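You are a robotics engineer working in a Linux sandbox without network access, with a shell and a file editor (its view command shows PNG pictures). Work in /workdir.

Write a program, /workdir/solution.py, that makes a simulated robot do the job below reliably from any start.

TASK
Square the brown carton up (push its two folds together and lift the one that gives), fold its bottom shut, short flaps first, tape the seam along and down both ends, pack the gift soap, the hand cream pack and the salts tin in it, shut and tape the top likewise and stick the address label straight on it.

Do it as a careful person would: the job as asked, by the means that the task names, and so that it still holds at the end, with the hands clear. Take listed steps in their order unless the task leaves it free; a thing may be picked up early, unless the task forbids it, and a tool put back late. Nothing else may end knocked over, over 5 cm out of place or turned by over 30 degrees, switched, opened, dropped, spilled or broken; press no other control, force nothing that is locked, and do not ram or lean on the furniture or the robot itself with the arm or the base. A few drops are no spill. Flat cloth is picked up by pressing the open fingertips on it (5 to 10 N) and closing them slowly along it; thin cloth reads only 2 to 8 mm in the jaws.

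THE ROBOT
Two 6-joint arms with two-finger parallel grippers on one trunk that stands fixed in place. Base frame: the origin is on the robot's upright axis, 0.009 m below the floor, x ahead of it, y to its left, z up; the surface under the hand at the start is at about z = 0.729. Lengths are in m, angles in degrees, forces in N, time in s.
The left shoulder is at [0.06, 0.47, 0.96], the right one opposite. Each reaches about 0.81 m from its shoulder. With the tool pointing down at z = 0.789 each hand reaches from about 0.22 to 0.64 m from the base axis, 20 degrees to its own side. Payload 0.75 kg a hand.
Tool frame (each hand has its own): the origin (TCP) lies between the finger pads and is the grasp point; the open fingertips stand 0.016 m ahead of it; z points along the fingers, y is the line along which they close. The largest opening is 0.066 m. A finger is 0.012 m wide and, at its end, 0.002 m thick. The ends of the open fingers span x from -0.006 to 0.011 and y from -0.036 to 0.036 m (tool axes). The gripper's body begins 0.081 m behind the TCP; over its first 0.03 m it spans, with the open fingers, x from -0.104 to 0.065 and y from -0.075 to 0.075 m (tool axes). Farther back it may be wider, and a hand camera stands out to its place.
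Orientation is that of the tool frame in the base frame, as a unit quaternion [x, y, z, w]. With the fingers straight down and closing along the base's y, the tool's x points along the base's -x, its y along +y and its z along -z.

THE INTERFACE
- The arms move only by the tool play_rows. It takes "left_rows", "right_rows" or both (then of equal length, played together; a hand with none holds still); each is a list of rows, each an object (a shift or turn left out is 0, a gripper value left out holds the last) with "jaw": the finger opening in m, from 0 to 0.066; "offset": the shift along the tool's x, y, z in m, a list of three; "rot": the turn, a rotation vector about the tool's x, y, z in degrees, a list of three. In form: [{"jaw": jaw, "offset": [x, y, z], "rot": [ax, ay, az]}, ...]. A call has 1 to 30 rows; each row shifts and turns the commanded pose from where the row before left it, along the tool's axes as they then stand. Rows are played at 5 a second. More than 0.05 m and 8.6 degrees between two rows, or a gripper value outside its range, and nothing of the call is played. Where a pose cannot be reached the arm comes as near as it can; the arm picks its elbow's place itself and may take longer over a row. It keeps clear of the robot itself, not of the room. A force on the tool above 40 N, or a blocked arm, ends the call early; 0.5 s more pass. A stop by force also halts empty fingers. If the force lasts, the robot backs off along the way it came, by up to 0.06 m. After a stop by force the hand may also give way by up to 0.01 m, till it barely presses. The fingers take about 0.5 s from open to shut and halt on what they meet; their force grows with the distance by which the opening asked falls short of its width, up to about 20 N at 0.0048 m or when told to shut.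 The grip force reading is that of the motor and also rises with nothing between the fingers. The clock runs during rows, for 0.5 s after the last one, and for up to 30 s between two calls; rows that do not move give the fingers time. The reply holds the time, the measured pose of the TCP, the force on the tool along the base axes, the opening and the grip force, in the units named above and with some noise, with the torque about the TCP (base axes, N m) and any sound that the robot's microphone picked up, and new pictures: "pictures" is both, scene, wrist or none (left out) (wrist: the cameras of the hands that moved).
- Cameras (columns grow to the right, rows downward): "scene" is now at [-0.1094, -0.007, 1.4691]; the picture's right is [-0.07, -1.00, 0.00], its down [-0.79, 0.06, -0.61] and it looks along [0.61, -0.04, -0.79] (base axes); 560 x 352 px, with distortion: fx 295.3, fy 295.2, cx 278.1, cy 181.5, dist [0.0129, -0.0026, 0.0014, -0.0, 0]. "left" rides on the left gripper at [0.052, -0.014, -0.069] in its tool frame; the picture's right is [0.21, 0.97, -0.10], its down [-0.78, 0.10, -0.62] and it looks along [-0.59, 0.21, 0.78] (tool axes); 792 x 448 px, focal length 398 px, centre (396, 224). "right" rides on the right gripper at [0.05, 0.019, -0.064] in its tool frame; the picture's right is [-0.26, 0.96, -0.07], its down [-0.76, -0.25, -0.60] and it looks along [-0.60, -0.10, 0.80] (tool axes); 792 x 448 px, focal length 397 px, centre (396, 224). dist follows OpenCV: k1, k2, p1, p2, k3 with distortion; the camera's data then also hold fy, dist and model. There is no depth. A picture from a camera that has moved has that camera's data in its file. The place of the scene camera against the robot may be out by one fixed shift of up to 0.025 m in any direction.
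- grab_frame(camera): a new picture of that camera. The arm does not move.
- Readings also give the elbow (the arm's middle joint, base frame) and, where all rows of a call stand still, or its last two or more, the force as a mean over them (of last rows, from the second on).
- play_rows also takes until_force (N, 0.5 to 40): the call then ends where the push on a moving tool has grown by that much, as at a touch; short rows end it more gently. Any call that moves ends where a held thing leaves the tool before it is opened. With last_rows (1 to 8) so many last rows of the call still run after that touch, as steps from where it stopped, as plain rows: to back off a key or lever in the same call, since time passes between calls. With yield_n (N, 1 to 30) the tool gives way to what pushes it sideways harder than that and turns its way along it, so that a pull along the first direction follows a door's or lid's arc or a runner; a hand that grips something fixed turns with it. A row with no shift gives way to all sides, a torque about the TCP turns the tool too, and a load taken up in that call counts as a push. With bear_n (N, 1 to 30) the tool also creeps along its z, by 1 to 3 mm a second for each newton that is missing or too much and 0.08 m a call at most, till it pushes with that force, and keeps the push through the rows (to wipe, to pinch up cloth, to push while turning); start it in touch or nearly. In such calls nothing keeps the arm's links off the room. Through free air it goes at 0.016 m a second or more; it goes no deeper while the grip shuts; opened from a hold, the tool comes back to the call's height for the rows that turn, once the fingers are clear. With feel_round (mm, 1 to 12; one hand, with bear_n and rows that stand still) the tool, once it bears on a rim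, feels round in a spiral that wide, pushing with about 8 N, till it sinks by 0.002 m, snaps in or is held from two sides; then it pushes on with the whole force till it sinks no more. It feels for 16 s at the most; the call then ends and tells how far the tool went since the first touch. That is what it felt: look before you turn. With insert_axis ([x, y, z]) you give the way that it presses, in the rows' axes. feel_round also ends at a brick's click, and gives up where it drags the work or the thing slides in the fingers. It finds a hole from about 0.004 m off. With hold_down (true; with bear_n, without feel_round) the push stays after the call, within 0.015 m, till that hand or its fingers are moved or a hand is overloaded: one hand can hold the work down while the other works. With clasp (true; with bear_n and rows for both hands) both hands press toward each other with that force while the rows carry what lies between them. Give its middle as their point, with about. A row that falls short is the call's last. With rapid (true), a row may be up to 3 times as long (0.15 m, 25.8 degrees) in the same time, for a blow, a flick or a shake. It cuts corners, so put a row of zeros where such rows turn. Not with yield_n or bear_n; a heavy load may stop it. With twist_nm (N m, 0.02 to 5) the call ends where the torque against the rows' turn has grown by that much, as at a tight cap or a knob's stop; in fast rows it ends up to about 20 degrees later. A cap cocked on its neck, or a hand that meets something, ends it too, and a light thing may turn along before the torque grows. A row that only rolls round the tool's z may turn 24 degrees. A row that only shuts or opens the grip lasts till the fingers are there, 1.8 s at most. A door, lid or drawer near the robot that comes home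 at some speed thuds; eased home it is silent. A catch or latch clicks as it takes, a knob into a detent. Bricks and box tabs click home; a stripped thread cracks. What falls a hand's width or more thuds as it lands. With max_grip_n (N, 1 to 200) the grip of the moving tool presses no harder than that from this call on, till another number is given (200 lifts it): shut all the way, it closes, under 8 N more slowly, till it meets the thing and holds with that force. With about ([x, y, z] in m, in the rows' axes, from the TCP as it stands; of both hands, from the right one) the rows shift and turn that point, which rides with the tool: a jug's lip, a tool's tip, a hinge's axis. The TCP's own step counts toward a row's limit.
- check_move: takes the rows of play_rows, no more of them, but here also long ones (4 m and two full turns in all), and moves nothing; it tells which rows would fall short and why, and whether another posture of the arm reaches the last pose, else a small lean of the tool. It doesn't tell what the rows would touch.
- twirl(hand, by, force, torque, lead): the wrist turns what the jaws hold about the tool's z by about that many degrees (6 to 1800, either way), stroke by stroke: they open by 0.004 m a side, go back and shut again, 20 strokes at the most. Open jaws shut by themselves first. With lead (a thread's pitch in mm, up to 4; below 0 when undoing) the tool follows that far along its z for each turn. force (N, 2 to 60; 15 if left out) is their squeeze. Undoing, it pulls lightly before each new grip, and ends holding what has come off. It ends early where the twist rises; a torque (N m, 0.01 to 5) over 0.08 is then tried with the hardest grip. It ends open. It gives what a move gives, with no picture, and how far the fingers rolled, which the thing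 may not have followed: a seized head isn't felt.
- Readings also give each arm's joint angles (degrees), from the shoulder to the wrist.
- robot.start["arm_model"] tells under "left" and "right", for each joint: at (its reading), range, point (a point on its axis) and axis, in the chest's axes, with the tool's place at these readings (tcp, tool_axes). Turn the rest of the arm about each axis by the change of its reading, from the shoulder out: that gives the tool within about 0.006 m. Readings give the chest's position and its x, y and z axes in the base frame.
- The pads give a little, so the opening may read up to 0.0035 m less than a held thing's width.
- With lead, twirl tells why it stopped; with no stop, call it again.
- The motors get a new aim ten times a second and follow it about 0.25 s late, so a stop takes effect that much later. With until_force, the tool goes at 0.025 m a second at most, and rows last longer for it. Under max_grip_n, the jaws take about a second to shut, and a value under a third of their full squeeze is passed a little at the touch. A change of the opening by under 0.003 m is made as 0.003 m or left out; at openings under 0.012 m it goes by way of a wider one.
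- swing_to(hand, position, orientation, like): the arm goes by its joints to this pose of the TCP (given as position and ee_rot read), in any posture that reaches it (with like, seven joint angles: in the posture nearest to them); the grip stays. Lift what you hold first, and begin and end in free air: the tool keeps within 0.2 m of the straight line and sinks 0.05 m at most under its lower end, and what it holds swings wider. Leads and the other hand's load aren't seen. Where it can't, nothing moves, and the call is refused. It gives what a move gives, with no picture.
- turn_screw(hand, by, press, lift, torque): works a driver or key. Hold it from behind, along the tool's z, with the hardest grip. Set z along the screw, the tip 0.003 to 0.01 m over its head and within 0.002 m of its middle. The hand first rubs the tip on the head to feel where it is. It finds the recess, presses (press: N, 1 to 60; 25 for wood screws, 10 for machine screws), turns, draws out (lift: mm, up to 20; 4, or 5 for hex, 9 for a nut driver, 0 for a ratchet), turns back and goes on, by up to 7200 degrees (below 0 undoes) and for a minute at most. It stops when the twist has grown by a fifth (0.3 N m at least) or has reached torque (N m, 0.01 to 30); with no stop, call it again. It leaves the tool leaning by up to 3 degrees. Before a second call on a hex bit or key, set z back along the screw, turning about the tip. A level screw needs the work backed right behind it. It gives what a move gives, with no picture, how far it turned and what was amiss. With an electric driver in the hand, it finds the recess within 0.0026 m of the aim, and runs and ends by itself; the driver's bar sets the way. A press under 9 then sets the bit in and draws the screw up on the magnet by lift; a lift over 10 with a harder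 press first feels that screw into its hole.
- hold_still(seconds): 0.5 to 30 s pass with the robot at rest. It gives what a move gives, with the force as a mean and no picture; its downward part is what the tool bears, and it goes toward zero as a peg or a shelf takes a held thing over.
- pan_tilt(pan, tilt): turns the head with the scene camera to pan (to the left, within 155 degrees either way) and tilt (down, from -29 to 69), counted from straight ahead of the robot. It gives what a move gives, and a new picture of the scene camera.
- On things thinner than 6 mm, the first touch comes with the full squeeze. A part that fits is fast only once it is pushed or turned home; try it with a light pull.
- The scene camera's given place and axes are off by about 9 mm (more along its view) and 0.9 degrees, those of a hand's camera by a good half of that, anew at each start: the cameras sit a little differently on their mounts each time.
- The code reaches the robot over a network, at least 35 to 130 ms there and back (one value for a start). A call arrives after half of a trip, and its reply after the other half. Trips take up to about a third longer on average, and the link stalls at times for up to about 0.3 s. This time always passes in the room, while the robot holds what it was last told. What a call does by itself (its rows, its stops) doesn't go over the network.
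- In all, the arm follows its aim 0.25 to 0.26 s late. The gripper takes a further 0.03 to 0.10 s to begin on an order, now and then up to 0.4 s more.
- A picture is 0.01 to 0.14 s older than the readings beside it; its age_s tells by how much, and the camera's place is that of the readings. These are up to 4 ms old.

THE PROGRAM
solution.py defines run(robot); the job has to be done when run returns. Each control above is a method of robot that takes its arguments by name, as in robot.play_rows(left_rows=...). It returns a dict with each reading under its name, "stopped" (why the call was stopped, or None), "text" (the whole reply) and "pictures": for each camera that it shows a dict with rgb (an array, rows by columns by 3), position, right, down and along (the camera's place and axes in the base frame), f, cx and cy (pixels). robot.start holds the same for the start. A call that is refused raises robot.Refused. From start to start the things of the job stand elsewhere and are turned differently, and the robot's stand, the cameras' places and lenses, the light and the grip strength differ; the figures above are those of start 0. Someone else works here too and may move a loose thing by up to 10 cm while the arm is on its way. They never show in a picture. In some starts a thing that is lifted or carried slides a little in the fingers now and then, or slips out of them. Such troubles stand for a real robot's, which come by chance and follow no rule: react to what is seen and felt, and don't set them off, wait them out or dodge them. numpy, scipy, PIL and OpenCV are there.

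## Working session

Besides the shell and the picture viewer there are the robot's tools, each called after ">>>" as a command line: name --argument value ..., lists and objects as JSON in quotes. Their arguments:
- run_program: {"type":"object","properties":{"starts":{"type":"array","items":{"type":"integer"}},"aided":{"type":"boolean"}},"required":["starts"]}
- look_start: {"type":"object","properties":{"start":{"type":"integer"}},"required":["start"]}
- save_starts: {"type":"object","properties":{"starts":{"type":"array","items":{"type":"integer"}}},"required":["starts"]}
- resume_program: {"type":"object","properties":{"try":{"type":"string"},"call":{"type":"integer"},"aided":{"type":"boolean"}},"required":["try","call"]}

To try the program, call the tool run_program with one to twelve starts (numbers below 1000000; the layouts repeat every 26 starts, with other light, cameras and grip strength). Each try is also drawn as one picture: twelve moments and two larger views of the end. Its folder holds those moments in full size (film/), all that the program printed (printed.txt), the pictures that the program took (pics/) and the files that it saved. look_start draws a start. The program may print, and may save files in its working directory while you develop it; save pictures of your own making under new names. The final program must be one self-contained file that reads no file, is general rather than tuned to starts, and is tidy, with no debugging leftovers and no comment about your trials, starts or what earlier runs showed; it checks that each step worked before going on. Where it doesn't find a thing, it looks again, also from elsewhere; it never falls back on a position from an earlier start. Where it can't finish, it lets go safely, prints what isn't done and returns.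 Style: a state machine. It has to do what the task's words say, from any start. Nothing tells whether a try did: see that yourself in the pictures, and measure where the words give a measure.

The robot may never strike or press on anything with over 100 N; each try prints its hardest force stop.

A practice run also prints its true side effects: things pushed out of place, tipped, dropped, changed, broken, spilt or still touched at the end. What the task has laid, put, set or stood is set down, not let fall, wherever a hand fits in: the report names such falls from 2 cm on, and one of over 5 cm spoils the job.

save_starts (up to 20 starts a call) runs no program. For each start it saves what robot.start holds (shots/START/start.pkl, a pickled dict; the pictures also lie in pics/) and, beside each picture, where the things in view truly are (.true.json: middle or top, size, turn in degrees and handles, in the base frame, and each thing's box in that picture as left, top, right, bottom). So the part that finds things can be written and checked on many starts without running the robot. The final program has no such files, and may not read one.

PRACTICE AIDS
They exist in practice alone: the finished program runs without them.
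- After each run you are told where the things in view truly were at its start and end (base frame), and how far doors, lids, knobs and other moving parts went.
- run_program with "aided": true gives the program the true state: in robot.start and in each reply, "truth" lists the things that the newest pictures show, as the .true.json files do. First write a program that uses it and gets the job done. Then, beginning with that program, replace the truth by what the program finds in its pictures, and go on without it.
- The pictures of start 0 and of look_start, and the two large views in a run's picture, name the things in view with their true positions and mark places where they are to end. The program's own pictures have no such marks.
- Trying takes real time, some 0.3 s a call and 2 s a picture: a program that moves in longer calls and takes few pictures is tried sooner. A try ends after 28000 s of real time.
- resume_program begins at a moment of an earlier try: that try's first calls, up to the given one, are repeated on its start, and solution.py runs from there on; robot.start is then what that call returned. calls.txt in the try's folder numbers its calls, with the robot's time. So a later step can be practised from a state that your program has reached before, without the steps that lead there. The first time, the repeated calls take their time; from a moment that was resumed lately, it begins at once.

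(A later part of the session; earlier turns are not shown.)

View /workdir/tmp/a.png

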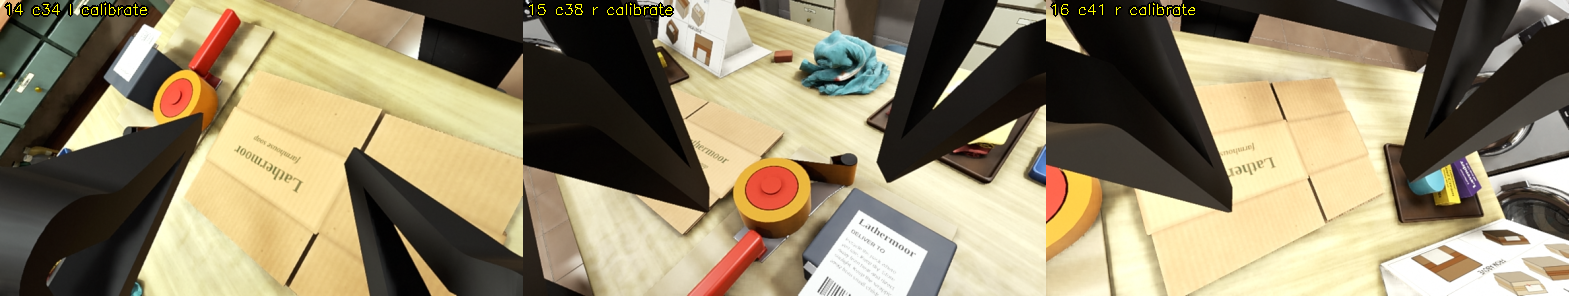

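```bash
cd /workdir && wc -l src/*.py dev/*.py && cat src/10_geometry.py src/20_arms.py
```

```text
  101 src/10_geometry.py
  241 src/20_arms.py
  186 src/30_eyes.py
   55 src/40_things.py
  334 src/60_job.py
   93 dev/aid.py
   89 dev/devtools.py
  137 dev/harness.py
  108 dev/kin.py
  122 dev/look.py
  155 dev/motion.py
   11 dev/nocal.py
   16 dev/x.py
   25 dev/x1.py
   43 dev/x2.py
   17 dev/x3.py
   33 dev/x_flip.py
   33 dev/x_stroke.py
 1799 total
"""Makes up a gift parcel: squares, closes and tapes a carton, packs it, shuts it and labels it."""
import itertools
import math

import cv2
import numpy as np
from scipy import ndimage, optimize, sparse, spatial
from scipy.sparse.csgraph import connected_components
from scipy.spatial.transform import Rotation

# ---------------------------------------------------------------- geometry

EX, EY, EZ = np.eye(3)


class Trouble(Exception):
    """A step cannot go on as it is."""


def vec(*values):
    return np.array(values, float)


def unit(v):
    return np.asarray(v, float) / np.linalg.norm(v)


def sin(degrees):
    return math.sin(math.radians(degrees))


def cos(degrees):
    return math.cos(math.radians(degrees))


def wrap(degrees, period=360.0):
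    return (degrees + period / 2) % period - period / 2


def heading(v):
    return math.degrees(math.atan2(v[1], v[0]))


def level(degrees):
    return vec(cos(degrees), sin(degrees), 0)


def lean(toward, degrees):
    """Straight down, tipped toward a level direction."""
    return toward * sin(degrees) - EZ * cos(degrees)


def spin(vector):
    """Rotation matrix of a rotation vector in degrees."""
    return cv2.Rodrigues(np.radians(np.asarray(vector, float)))[0]


def turn(axis, degrees):
    return spin(unit(axis) * degrees)


def rotvec(R):
    return np.degrees(Rotation.from_matrix(R).as_rotvec())


def pose(p=(0, 0, 0), R=np.eye(3)):
    T = np.eye(4)
    T[:3, :3], T[:3, 3] = R, p
    return T


def inverse(T):
    return pose(-T[:3, :3].T @ T[:3, 3], T[:3, :3].T)


def apply(T, points):
    return np.asarray(points, float) @ T[:3, :3].T + T[:3, 3]


def shifted(T, by):
    return pose(T[:3, 3] + by, T[:3, :3])


def between(A, B, share, point=(0, 0, 0)):
    """A pose on the way from A to B, on which a point that rides with them goes straight."""
    R = A[:3, :3] @ spin(rotvec(A[:3, :3].T @ B[:3, :3]) * share)
    return placed((1 - share) * apply(A, point) + share * apply(B, point), R, point)


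def placed(p, R, point):
    """The pose with axes R that has its own point at p."""
    return pose(p - R @ np.asarray(point, float), R)


def tool_axes(fingers, closing):
    """Tool orientation from the way the fingers point and the line they close along."""
    z = unit(fingers)
    y = unit(closing - z * np.dot(closing, z))
    return np.column_stack([np.cross(y, z), y, z])


# ---------------------------------------------------------------- the arms

SIDE = {"left": 1.0, "right": -1.0}
OTHER = {"left": "right", "right": "left"}
UPPER_ARM, UPPER_BEND, FOREARM, HAND = math.hypot(0.3, 0.06), math.atan2(0.06, 0.3), 0.3, 0.2
JOINT_RANGE = np.array([[-175, 175], [-104, 70], [2, 178], [-175, 175], [-105, 126], [-175, 175]], float)
JOINT_DRAG = vec(0.12, 0.55, 0.35, 0.15, 0.26, 0.22)  # degrees by which friction holds a joint back
JOINT_GIVE = vec(0.75, 0.2, 0.25, 1.5, 0.7, 5.0)  # degrees that a joint gives for each N m
USUAL_POSTURE = vec(0, 0, 90, 0, 120, 0)
TIP = vec(0, 0, 0.016)
OPEN = 0.066
NO_PUSH = np.zeros(3)


def shoulder(hand):
    return vec(0.06, 0.47 * SIDE[hand], 0.9602)


def linkage(hand, q):
    """Tool pose, joint axes and a point on each axis, for six joint angles."""
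    s = -SIDE[hand]
    waist = turn(EZ, s * q[0])
    fore = waist @ turn(EY, q[1] + q[2])
    rolled = fore @ turn(EZ, s * q[3])
    R = rolled @ turn(EY, q[4]) @ turn(EZ, s * q[5])
    elbow = shoulder(hand) + waist @ turn(EY, q[1]) @ vec(0.06, 0, 0.3)
    wrist = elbow + FOREARM * fore[:, 2]
    axes = np.array([s * EZ, waist[:, 1], waist[:, 1], s * fore[:, 2], rolled[:, 1], s * R[:, 2]])
    return pose(wrist + HAND * R[:, 2], R), axes, np.array([shoulder(hand)] * 2 + [elbow] + [wrist] * 3)


def forward(hand, q):
    return linkage(hand, q)[0]


def postures(hand, T, margin=0.0):
    """The sets of joint angles (elbow up) that reach a tool pose."""
    s = -SIDE[hand]
    w = T[:3, 3] - HAND * T[:3, 2] - shoulder(hand)
    d = np.linalg.norm(w)
    if not 0.1 < d < UPPER_ARM + FOREARM - 0.003:
        return []
    slant = math.atan2(math.hypot(w[0], w[1]), w[2])
    upper = slant - math.acos((UPPER_ARM ** 2 + d * d - FOREARM ** 2) / (2 * UPPER_ARM * d))
    fore = slant + math.acos((FOREARM ** 2 + d * d - UPPER_ARM ** 2) / (2 * FOREARM * d))
    arm = [s * heading(w), math.degrees(upper - UPPER_BEND), math.degrees(fore - upper + UPPER_BEND)]
    M = (turn(EZ, heading(w)) @ turn(EY, math.degrees(fore))).T @ T[:3, :3]
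    bend = math.degrees(math.acos(np.clip(M[2, 2], -1, 1)))
    a, b = heading(M[:, 2]), heading((-M[2, 0], M[2, 1]))
    both = vec(*arm, s * a, bend, s * b), vec(*arm, s * wrap(a + 180), -bend, s * wrap(b + 180))
    return [q for q in both if joint_margin(q) > margin]


def joint_margin(q):
    return min((q - JOINT_RANGE[:, 0]).min(), (JOINT_RANGE[:, 1] - q).min())


def within_reach(hand, T, point=TIP, reach=0.58):
    """The pose, leant about a point of the tool toward the shoulder as far as the arm needs it."""
    p = apply(T, point)
    for _ in range(90):
        wrist = T[:3, 3] - HAND * T[:3, 2]
        if np.linalg.norm(wrist - shoulder(hand)) < reach:
            break
        T = placed(p, turn(np.cross(wrist - p, shoulder(hand) - p), 1) @ T[:3, :3], point)
    return T


def joint_sag(hand, q, push):
    """How far each joint gives under the arm's weight and the tool's push (force and torque)."""
    T, axes, points = linkage(hand, q)
    masses = (0.7, points[2], 2), (1.5, points[3], 3), (1.0, points[3] + 0.1 * T[:3, 2], 6), (-1.0, points[3], 3)
    weight = sum(m * np.cross(axes, p - points)[:, 2] * (np.arange(6) < n) for m, p, n in masses)
    torque = np.cross(axes, T[:3, 3] - points) @ push[:3] + axes @ push[3:]
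    return -weight * vec(0, 1.36, 0.9, 5, 2.5, 0) - JOINT_GIVE * torque


class Arm:
    """What is known of one arm: its readings, its aim and the command that leads it there."""

    def __init__(self, hand, reading):
        self.hand = hand
        self.zero = np.zeros(6)  # true joint angles less the readings
        self.base = np.eye(4)  # how the whole arm leans about its shoulder
        self.drag, self.push, self.trim = np.zeros((3, 6))
        self.read(reading)
        self.jaw = self.opening
        self.restart()

    def read(self, reply):
        field = lambda name: reply[f"{self.hand}_{name}"]
        self.read_joints = np.delete(np.array(field("joint angles"), float), 2)
        self.read_pose = pose(field("position"), Rotation.from_quat(field("ee_rot")).as_matrix())
        self.opening = field("opening")

    def restart(self):
        """Takes the place where the arm stands for its aim."""
        self.aim, self.aim_joints, self.command = self.pose, self.joints, self.read_pose
        self.drag, self.push = np.zeros((2, 6))

    @property
    def joints(self):
        return self.read_joints + self.zero

    @property
    def pose(self):
        return self.misreading(self.read_joints) @ self.read_pose

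    def reach(self, q):
        return self.base @ forward(self.hand, q)

    def posture(self, T, like):
        options = postures(self.hand, inverse(self.base) @ T)
        if not options:
            raise Trouble(f"the {self.hand} arm cannot reach {np.round(T[:3, 3], 3)}")
        return min(options, key=lambda q: np.abs(q - like).sum())

    def misreading(self, read_joints):
        """Takes the tool, and all that rides on it, from where it is read to where it is."""
        return self.reach(read_joints + self.zero) @ inverse(forward(self.hand, read_joints))

    def lead(self, q):
        """The joint angles to command so that the joints come to rest at q."""
        self.drag = np.clip(self.drag + 4 * (q - self.aim_joints), -JOINT_DRAG, JOINT_DRAG)
        self.aim, self.aim_joints = self.reach(q), q
        return q - self.zero + self.drag + self.trim - joint_sag(self.hand, q, self.push)

    def plan(self, path):
        q, plan = self.aim_joints, []
        for T in path:
            before, q = q, self.posture(T, q)
            if np.abs(q - before).max() > 45: DEV.log("JUMP", self.hand, before, q)  #D
            plan.append(q)
        return plan

    def row(self, q, push):
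        self.push = push
        before, self.command = self.command, forward(self.hand, self.lead(q))
        step = inverse(before) @ self.command
        return {"offset": step[:3, 3].tolist(), "rot": rotvec(step[:3, :3]).tolist()}


class Arms(dict):
    """Both arms, moved to absolute tool poses. Arguments for the hands are dicts by hand."""

    def __init__(self, robot):
        super().__init__({hand: Arm(hand, robot.start) for hand in SIDE})
        self.robot = robot
        self.heard = ""

    def call(self, control, **arguments):
        try:
            reply = getattr(self.robot, control)(**arguments)
        except self.robot.Refused as refusal:
            raise Trouble(str(refusal)) from refusal
        for hand, arm in self.items():
            if hand + "_position" in reply:
                arm.read(reply)
        self.heard += str(reply.get("heard") or "")
        return reply

    def wait(self, seconds):
        self.call("hold_still", seconds=seconds)

    def swing(self, hand, T, like=USUAL_POSTURE):
        """A move through free air, after which the command is known afresh."""
        arm = self[hand]
        arm.trim = np.zeros(6)
        q = arm.lead(arm.posture(T, like))
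        arm.command = forward(hand, q)
        self.call("swing_to", hand=hand, position=arm.command[:3, 3].tolist(), like=np.insert(q, 2, 0).tolist(),
                  orientation=Rotation.from_matrix(arm.command[:3, :3]).as_quat().tolist())

    def play(self, paths, jaws=None, push=None, **options):
        """Plays one pose a row, while each tool's push (force, or force and torque) goes to its new value."""
        count = max(map(len, paths.values()))
        plans, pushes = {}, {}
        for hand, path in paths.items():
            plans[hand] = self[hand].plan(list(path) + [path[-1]] * (count - len(path)))
            goal = np.r_[(push or {}).get(hand, self[hand].push), NO_PUSH][:6]
            pushes[hand] = np.linspace(self[hand].push, goal, count + 1)[1:]
        for first in range(0, count, 30):
            span = range(first, min(count, first + 30))
            rows = {hand + "_rows": [self[hand].row(plans[hand][i], pushes[hand][i]) for i in span] for hand in paths}
            for hand, width in (jaws or {}).items():
                if first == 0 and width != self[hand].jaw:
                    rows[hand + "_rows"][0]["jaw"] = self[hand].jaw = float(width)
            stop = self.call("play_rows", **rows, **options)["stopped"]
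            if stop:
                for hand in paths:
                    self[hand].restart()
                raise Trouble(stop)

    def move(self, goals, speed=0.12, turning=35.0, point=(0, 0, 0), least=1, **options):
        """Goes straight to a pose, or through a list of poses in step with the other hand."""
        goals = {hand: [g] if isinstance(g, np.ndarray) else list(g) for hand, g in goals.items()}
        at = {hand: self[hand].aim for hand in goals}
        paths = {hand: [] for hand in goals}
        for k in range(max(map(len, goals.values()))):
            to = {hand: g[min(k, len(g) - 1)] for hand, g in goals.items()}
            steps = [inverse(at[hand]) @ to[hand] for hand in goals]
            seconds = max(max(np.linalg.norm(s[:3, 3]) / speed, np.linalg.norm(rotvec(s[:3, :3])) / turning) for s in steps)
            count = max(least, math.ceil(5 * seconds - 1e-6))
            for hand in goals:
                paths[hand] += [between(at[hand], to[hand], (i + 1) / count, point) for i in range(count)]
            at = to
        self.play(paths, **options)

    def glide(self, goals, like=None, pace=5.0, **options):
        """Goes to a pose by the joints, in the posture nearest to like."""
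        for hand in goals:
            self[hand].trim = np.zeros(6)
        ends = {hand: self[hand].posture(T, (like or {}).get(hand, USUAL_POSTURE)) for hand, T in goals.items()}
        count = max(math.ceil(np.linalg.norm(q - self[hand].aim_joints) / pace) for hand, q in ends.items()) + 1
        self.play({hand: [self[hand].reach(q) for q in np.linspace(self[hand].aim_joints, end, count + 1)[1:]]
                   for hand, end in ends.items()}, **options)

    def press(self, push, rows=4):
        """Changes the push of the tools where they are."""
        self.play({hand: [self[hand].aim] * rows for hand in push}, push=push)

    def grip(self, hand, width, rows=1, **options):
        self[hand].jaw = width
        self.call("play_rows", **{hand + "_rows": [{"jaw": float(width)}] * rows}, **options)
        return self[hand].opening

    def settle(self, *hands, tolerance=0.0015):
        """In free air: trims the commands till the tools are at their aims."""
        for _ in range(3):
            off = [self[hand] for hand in hands if np.linalg.norm((self[hand].pose - self[hand].aim)[:3, 3]) > tolerance]
            if not off:
                break
            for arm in off:
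                error = arm.aim_joints - arm.joints
                turned = (error * arm.drag < 0) & (np.abs(error) > 0.1)
                arm.trim = arm.trim + np.where(error * arm.drag > 0, error, 0)
                arm.drag = np.where(turned, 0.8 * np.sign(error) * JOINT_DRAG, arm.drag)
            self.play({arm.hand: [arm.aim] * 2 for arm in off})
        DEV.state("settle", hands)  #D
```

```bash
cd /workdir && cat src/30_eyes.py src/40_things.py
```

```text
# ---------------------------------------------------------------- the cameras and their calibration

SURVEY_POSTURES = [[10, -5, 105, 5, 80, -50], [40, 25, 70, 0, 55, -135], [70, 35, 70, -50, 75, -145],
                   [70, 45, 55, -60, 75, -95], [60, -10, 135, -90, 25, -85], [80, 10, 115, -60, 80, -15],
                   [60, 35, 50, 5, 100, 35], [55, 0, 115, 10, 40, 55], [15, 0, 125, 80, 20, 105], [30, 35, 75, 60, 80, 30]]
# How far the joints' zeros, a hand camera's mount and the arm's lean, and the scene camera's mount, may be out.
ARM_SPREAD = vec(0.5, 0.5, 0.5, 2.5, 2.5, 2.5, 0.003, 0.003, 0.005, 0.3, 0.3, 0.3, 0.5, 0.5)
HEAD_SPREAD = vec(0.008, 0.008, 0.012, 0.8, 0.8, 0.8)


class View:
    """A picture without lens distortion, and the place of its camera."""

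    def __init__(self, camera, picture, joints=None):
        self.camera, self.joints = camera, joints
        self.lens = np.array([[picture["f"], 0, picture["cx"]], [0, picture.get("fy", picture["f"]), picture["cy"]], [0, 0, 1]])
        self.rgb = np.ascontiguousarray(picture["rgb"])
        if "dist" in picture:
            self.rgb = cv2.undistort(self.rgb, self.lens, np.array(picture["dist"], float))
        axes = np.column_stack([picture["right"], picture["down"], picture["along"]])
        self.given = self.place = pose(picture["position"], Rotation.from_matrix(axes).as_matrix())

    def project(self, points):
        seen = apply(inverse(self.place), points) @ self.lens.T
        return seen[..., :2] / np.maximum(seen[..., 2:], 0.01)

    def rays(self, pixels):
        flat = (np.asarray(pixels, float) - self.lens[:2, 2]) / np.diag(self.lens)[:2]
        return np.concatenate([flat, np.ones_like(flat[..., :1])], -1) @ self.place[:3, :3].T

    def hit(self, pixels, z):
        """Where the pixels' rays come to a height."""
        rays = self.rays(pixels)
        return self.place[:3, 3] + rays * (z - self.place[2, 3]) / np.minimum(rays[..., 2:], -1e-3)

    def flatten(self, image, plane, size, step):
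        """The image as it lies on the x-y plane of a pose: x along the columns, the origin in the middle."""
        x, y = np.meshgrid(*[np.arange(-s / 2, s / 2 + step / 2, step) for s in size])
        pixels = self.project(apply(plane, np.dstack([x, y, 0 * x]))).astype(np.float32)
        return cv2.remap(image, pixels[..., 0], pixels[..., 1], cv2.INTER_LINEAR)


def landmarks(view, mask, table):
    """Distinct spots of a picture, found as it is and as seen from above: directions and descriptors."""
    grey = cv2.cvtColor(view.rgb, cv2.COLOR_RGB2GRAY)
    sift = cv2.SIFT_create(1500, contrastThreshold=0.012)
    plane, size, step = pose((0.55, 0, table), turn(EX, 180)), vec(0.8, 1.4), 0.001
    top_mask = cv2.erode((view.flatten(mask * 255, plane, size, step) == 255).astype(np.uint8), np.ones((9, 9)))
    spots, looks = sift.detectAndCompute(grey, mask)
    top_spots, top_looks = sift.detectAndCompute(view.flatten(cv2.GaussianBlur(grey, (0, 0), 0.7), plane, size, step), top_mask)
    pixels = [s.pt for s in spots] + [view.project(apply(plane, [*(vec(*s.pt) * step - size / 2), 0])) for s in top_spots]
    looks = np.vstack([np.zeros((0, 128), np.float32)] + [d for d in (looks, top_looks) if d is not None])
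    return (np.reshape(pixels, (-1, 2)) - view.lens[:2, 2]) / np.diag(view.lens)[:2], np.sqrt(looks / looks.sum(1, keepdims=True))


def chain_landmarks(found):
    """Matches landmarks across the pictures; gives each sighting's picture, direction, point and descriptor."""
    first = np.cumsum([0] + [len(directions) for directions, _ in found])
    links = []
    for i, j in itertools.combinations([k for k, (directions, _) in enumerate(found) if len(directions) > 20], 2):
        alike = found[i][1] @ found[j][1].T
        a, b = np.arange(len(alike)), alike.argmax(1)
        best, mutual = alike[a, b], alike.max(0)[b] == alike[a, b]
        alike[a, b] = 0
        sure = mutual & (1 - best < 0.6 * (1 - alike.max(1)))
        a, b = a[sure], b[sure]
        if len(a) >= 20:
            agree = cv2.findEssentialMat(found[i][0][a], found[j][0][b], np.eye(3), cv2.RANSAC, 0.999, 0.003)[1]
            if agree is not None and agree.sum() >= 18:
                links += list(np.c_[a + first[i], b + first[j]][agree.ravel() > 0])
    if len(links) < 500:
        raise Trouble("the pictures have too little in common to calibrate the arms")
    graph = sparse.coo_matrix((np.ones(len(links)), np.transpose(links)), shape=(first[-1],) * 2)
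    point = connected_components(graph, directed=False)[1]
    kept = np.bincount(point)[point] >= 3
    picture = np.repeat(np.arange(len(found)), np.diff(first))
    directions, looks = map(np.vstack, zip(*found))
    return picture[kept], directions[kept], np.unique(point[kept], return_inverse=True)[1], looks[kept]


def gather(shape, index, values):
    total = np.zeros(tuple(shape) + values.shape[1:])
    np.add.at(total, index, values)
    return total


def bundle_adjust(places, spread, picture, direction, point):
    """Fits the landmarks and the parameters of places(), which gives all camera poses, to the sightings.

    Gives the parameters, and for each sighting its landmark's place and whether that is sound."""
    x = np.zeros(len(spread))
    V = places(x)
    n, m = len(V), point.max() + 1
    rays = np.einsum("nij,nj->ni", V[picture, :3, :3], np.c_[direction, np.ones(len(point))])
    rays /= np.linalg.norm(rays, axis=1, keepdims=True)
    across = np.eye(3) - 0.999 * rays[:, :, None] * rays[:, None, :]
    X = np.linalg.solve(gather([m], point, across), gather([m], point, across @ (V[picture, :3, 3] + 0.4 * rays)[..., None]))
    for scale in (30, 20, 10, 5, 3, 2, 1, 1, 0.7, 0.7):
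        back = np.linalg.inv(places(x))
        D = np.array([(back @ places(x + d))[:, [0, 1, 2, 2, 0, 1], [3, 3, 3, 1, 2, 0]].ravel() for d in np.eye(len(x)) * 1e-4]).T / 1e-4
        seen = (back[picture, :3, :3] @ X[point])[..., 0] + back[picture, :3, 3]
        depth = np.maximum(seen[:, 2:], 0.03)
        miss = 400 * (direction - seen[:, :2] / depth)
        error = np.linalg.norm(miss, axis=1)
        weight = ((seen[:, 2] > 0.03) / (1 + (error / scale) ** 2) ** 0.75)[:, None, None]
        J = np.concatenate([np.tile(np.eye(2), (len(point), 1, 1)), -(seen[:, :2] / depth)[..., None]], 2) * weight * 400 / depth[..., None]
        by_view = np.concatenate([-J, np.cross(J, seen[:, None])], 2)
        by_point = J @ back[picture, :3, :3]
        view_t, point_t, miss = by_view.transpose(0, 2, 1), by_point.transpose(0, 2, 1), miss[..., None] * weight
        doubt = np.linalg.inv(gather([m], point, point_t @ by_point) + 30 * np.eye(3))
        pull = gather([m], point, point_t @ miss)
        W = gather([m, n], (point, picture), view_t @ by_point).reshape(m, 6 * n, 3)
        S = sparse.block_diag(gather([n], picture, view_t @ by_view)).toarray() - np.tensordot(W @ doubt, W, ([0, 2], [0, 2]))
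        g = gather([n], picture, view_t @ miss).ravel() - (W @ (doubt @ pull)).sum(0).ravel()
        step = np.linalg.solve(D.T @ S @ D / 10 + np.diag(spread ** -2.0), D.T @ g / 10 - x / spread ** 2)
        x, X = x + step, X + doubt @ (pull - ((D @ step) @ W)[..., None])
    if np.median(error) > 1.2:
        raise Trouble("the pictures do not agree on the arms' calibration")
    DEV.log("ba", len(point), m, np.percentile(error, [25, 50, 75]), np.bincount(picture[error < 1], minlength=n))  #D
    return x, X[point, :, 0], (error < 1.5) & (np.trace(doubt, axis1=1, axis2=2) < 0.004 ** 2)[point]


class Eyes:
    """Takes pictures whose cameras stand where the calibration puts them."""

    def __init__(self, arms):
        self.arms = arms
        self.mount = {camera: np.eye(4) for camera in ("left", "right", "scene")}  # true camera in the given one
        self.on_tool = {}

    def place(self, view):
        view.place = view.given @ self.mount[view.camera]
        if view.camera in SIDE:
            view.place = self.arms[view.camera].misreading(view.joints) @ view.place
        return view.place

    def look(self, camera):
        picture = self.arms.call("grab_frame", camera=camera)["pictures"][camera]
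        view = View(camera, picture, self.arms[camera].read_joints if camera in SIDE else None)
        self.place(view)
        return view

    def calibrate(self, views, scene, table):
        """Finds the joints' zeros, the arms' lean and the cameras' mounts from pictures of the table."""
        arms, masks = self.arms, {}
        for hand in SIDE:
            usual = np.median([v.rgb.max(2) for v in views if v.camera == hand], axis=0).astype(np.uint8)
            masks[hand] = cv2.erode((cv2.medianBlur(usual, 15) > 0.4 * np.percentile(usual, 70)).astype(np.uint8), np.ones((17, 17)))

        def places(x):
            for hand, own in zip(SIDE, x.reshape(2, -1)):
                arms[hand].zero, self.mount[hand] = own[:6], pose(own[6:9], spin(own[9:12]))
                arms[hand].base = placed(shoulder(hand), spin([*own[12:], 0]), shoulder(hand))
            return np.array([self.place(view) for view in views])

        *sightings, looks = chain_landmarks([landmarks(view, masks[view.camera], table) for view in views])
        x, points, sound = bundle_adjust(places, np.tile(ARM_SPREAD, 2), *sightings)
        places(x)
        DEV.log("cal", *[fmt(v * np.r_[[1] * 6, [1e3] * 3, [1] * 5], 1) for v in x.reshape(2, -1)]); DEV.keep["points"] = np.unique(points[sound], axis=0)  #D
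        for view in views:
            self.on_tool[view.camera] = inverse(arms[view.camera].reach(view.joints + arms[view.camera].zero)) @ view.place
        for arm in arms.values():
            arm.aim_joints = arm.aim_joints + arm.zero
            arm.aim = arm.reach(arm.aim_joints)
        self.calibrate_scene(scene, table, points[sound], looks[sound])

    def calibrate_scene(self, view, table, points, looks):
        directions, own = landmarks(view, np.ones(view.rgb.shape[:2], np.uint8), table)
        pixels = directions * np.diag(view.lens)[:2] + view.lens[:2, 2]
        alike, x = own @ looks.T, np.zeros(6)

        def misfit(x):
            self.mount["scene"] = pose(x[:3], spin(x[3:]))
            self.place(view)
            miss = view.project(points[b]) - pixels[a]
            return np.r_[(miss / np.sqrt(1 + (miss ** 2).sum(1, keepdims=True) * (3 / window) ** 2)).ravel(), x / HEAD_SPREAD]

        for window in (25, 10, 5, 3):
            near = alike * (spatial.distance.cdist(pixels, view.project(points)) < window)
            a = np.flatnonzero(near.max(1) > 0.88)
            b = near.argmax(1)[a]
            x = optimize.least_squares(misfit, x, x_scale=HEAD_SPREAD).x
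        misfit(x)
        DEV.log("scene", len(a), fmt(x * np.r_[[1e3] * 3, 1, 1, 1], 1), np.percentile(np.linalg.norm(view.project(points[b]) - pixels[a], axis=1), [25, 50, 75]))  #D


# ---------------------------------------------------------------- the things

LONG, SHORT, TALL, FLAP, CARD = 0.22, 0.15, 0.101, 0.075, 0.0035
FAR, LEFT, NEAR, RIGHT = range(4)
LOWER, UPPER = range(2)
GOODS = ("gift soap", "hand cream pack", "salts tin")
# In the tape gun's frame, x points to its nose and y toward the roll.
ROLLER, ROLLER_RADIUS = vec(0.141, -0.050, 0), 0.0123
ROLL, ROLL_RADIUS = vec(0.036, 0.009, 0), 0.053


class Block:
    """A thing that stands level, as the box round it."""

    def __init__(self, middle, yaw, size):
        self.place, self.size = pose(middle, turn(EZ, yaw)), np.array(size, float)

    @property
    def middle(self):
        return self.place[:3, 3]

    def gap(self, points):
        """How far the nearest of the points is from it, seen from above; below zero within it."""
        beyond = np.abs(apply(inverse(self.place), np.atleast_2d(points)))[:, :2] - self.size[:2] / 2
        return (np.linalg.norm(np.maximum(beyond, 0), axis=1) + np.minimum(beyond.max(1), 0)).min()


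class Carton:
    """The carton's walls and flaps. Its x runs along the long walls and its z along the tube."""

    def __init__(self, place, angle):
        self.place, self.angle = place, angle
        self.flaps = np.zeros((2, 4))  # how far each is folded in, by end and side

    @property
    def middle(self):
        return self.place[:3, 3]

    def corners(self):
        """The creases between the walls, half way along the tube; side k runs from corner k to the next."""
        across = SHORT / 2 * level(180 - self.angle)
        return apply(self.place, [a * LONG / 2 * EX + b * across for a, b in ((1, -1), (1, 1), (-1, 1), (-1, -1))])

    def hinge(self, side, end=UPPER):
        """The frame of a flap's hinge: x inward, z out of the tube."""
        a, b = self.corners()[[side, (side + 1) % 4]]
        inward, out = unit(np.cross(self.place[:3, 2], b - a)), self.place[:3, 2] * (2 * end - 1)
        height = TALL / 2 - CARD * (side in (NEAR, FAR))
        return pose((a + b) / 2 + height * out, np.column_stack([inward, np.cross(out, inward), out]))

    def top(self):
        """The frame of the shut upper face."""
        return self.place @ pose((0, 0, TALL / 2 + CARD / 2))
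```

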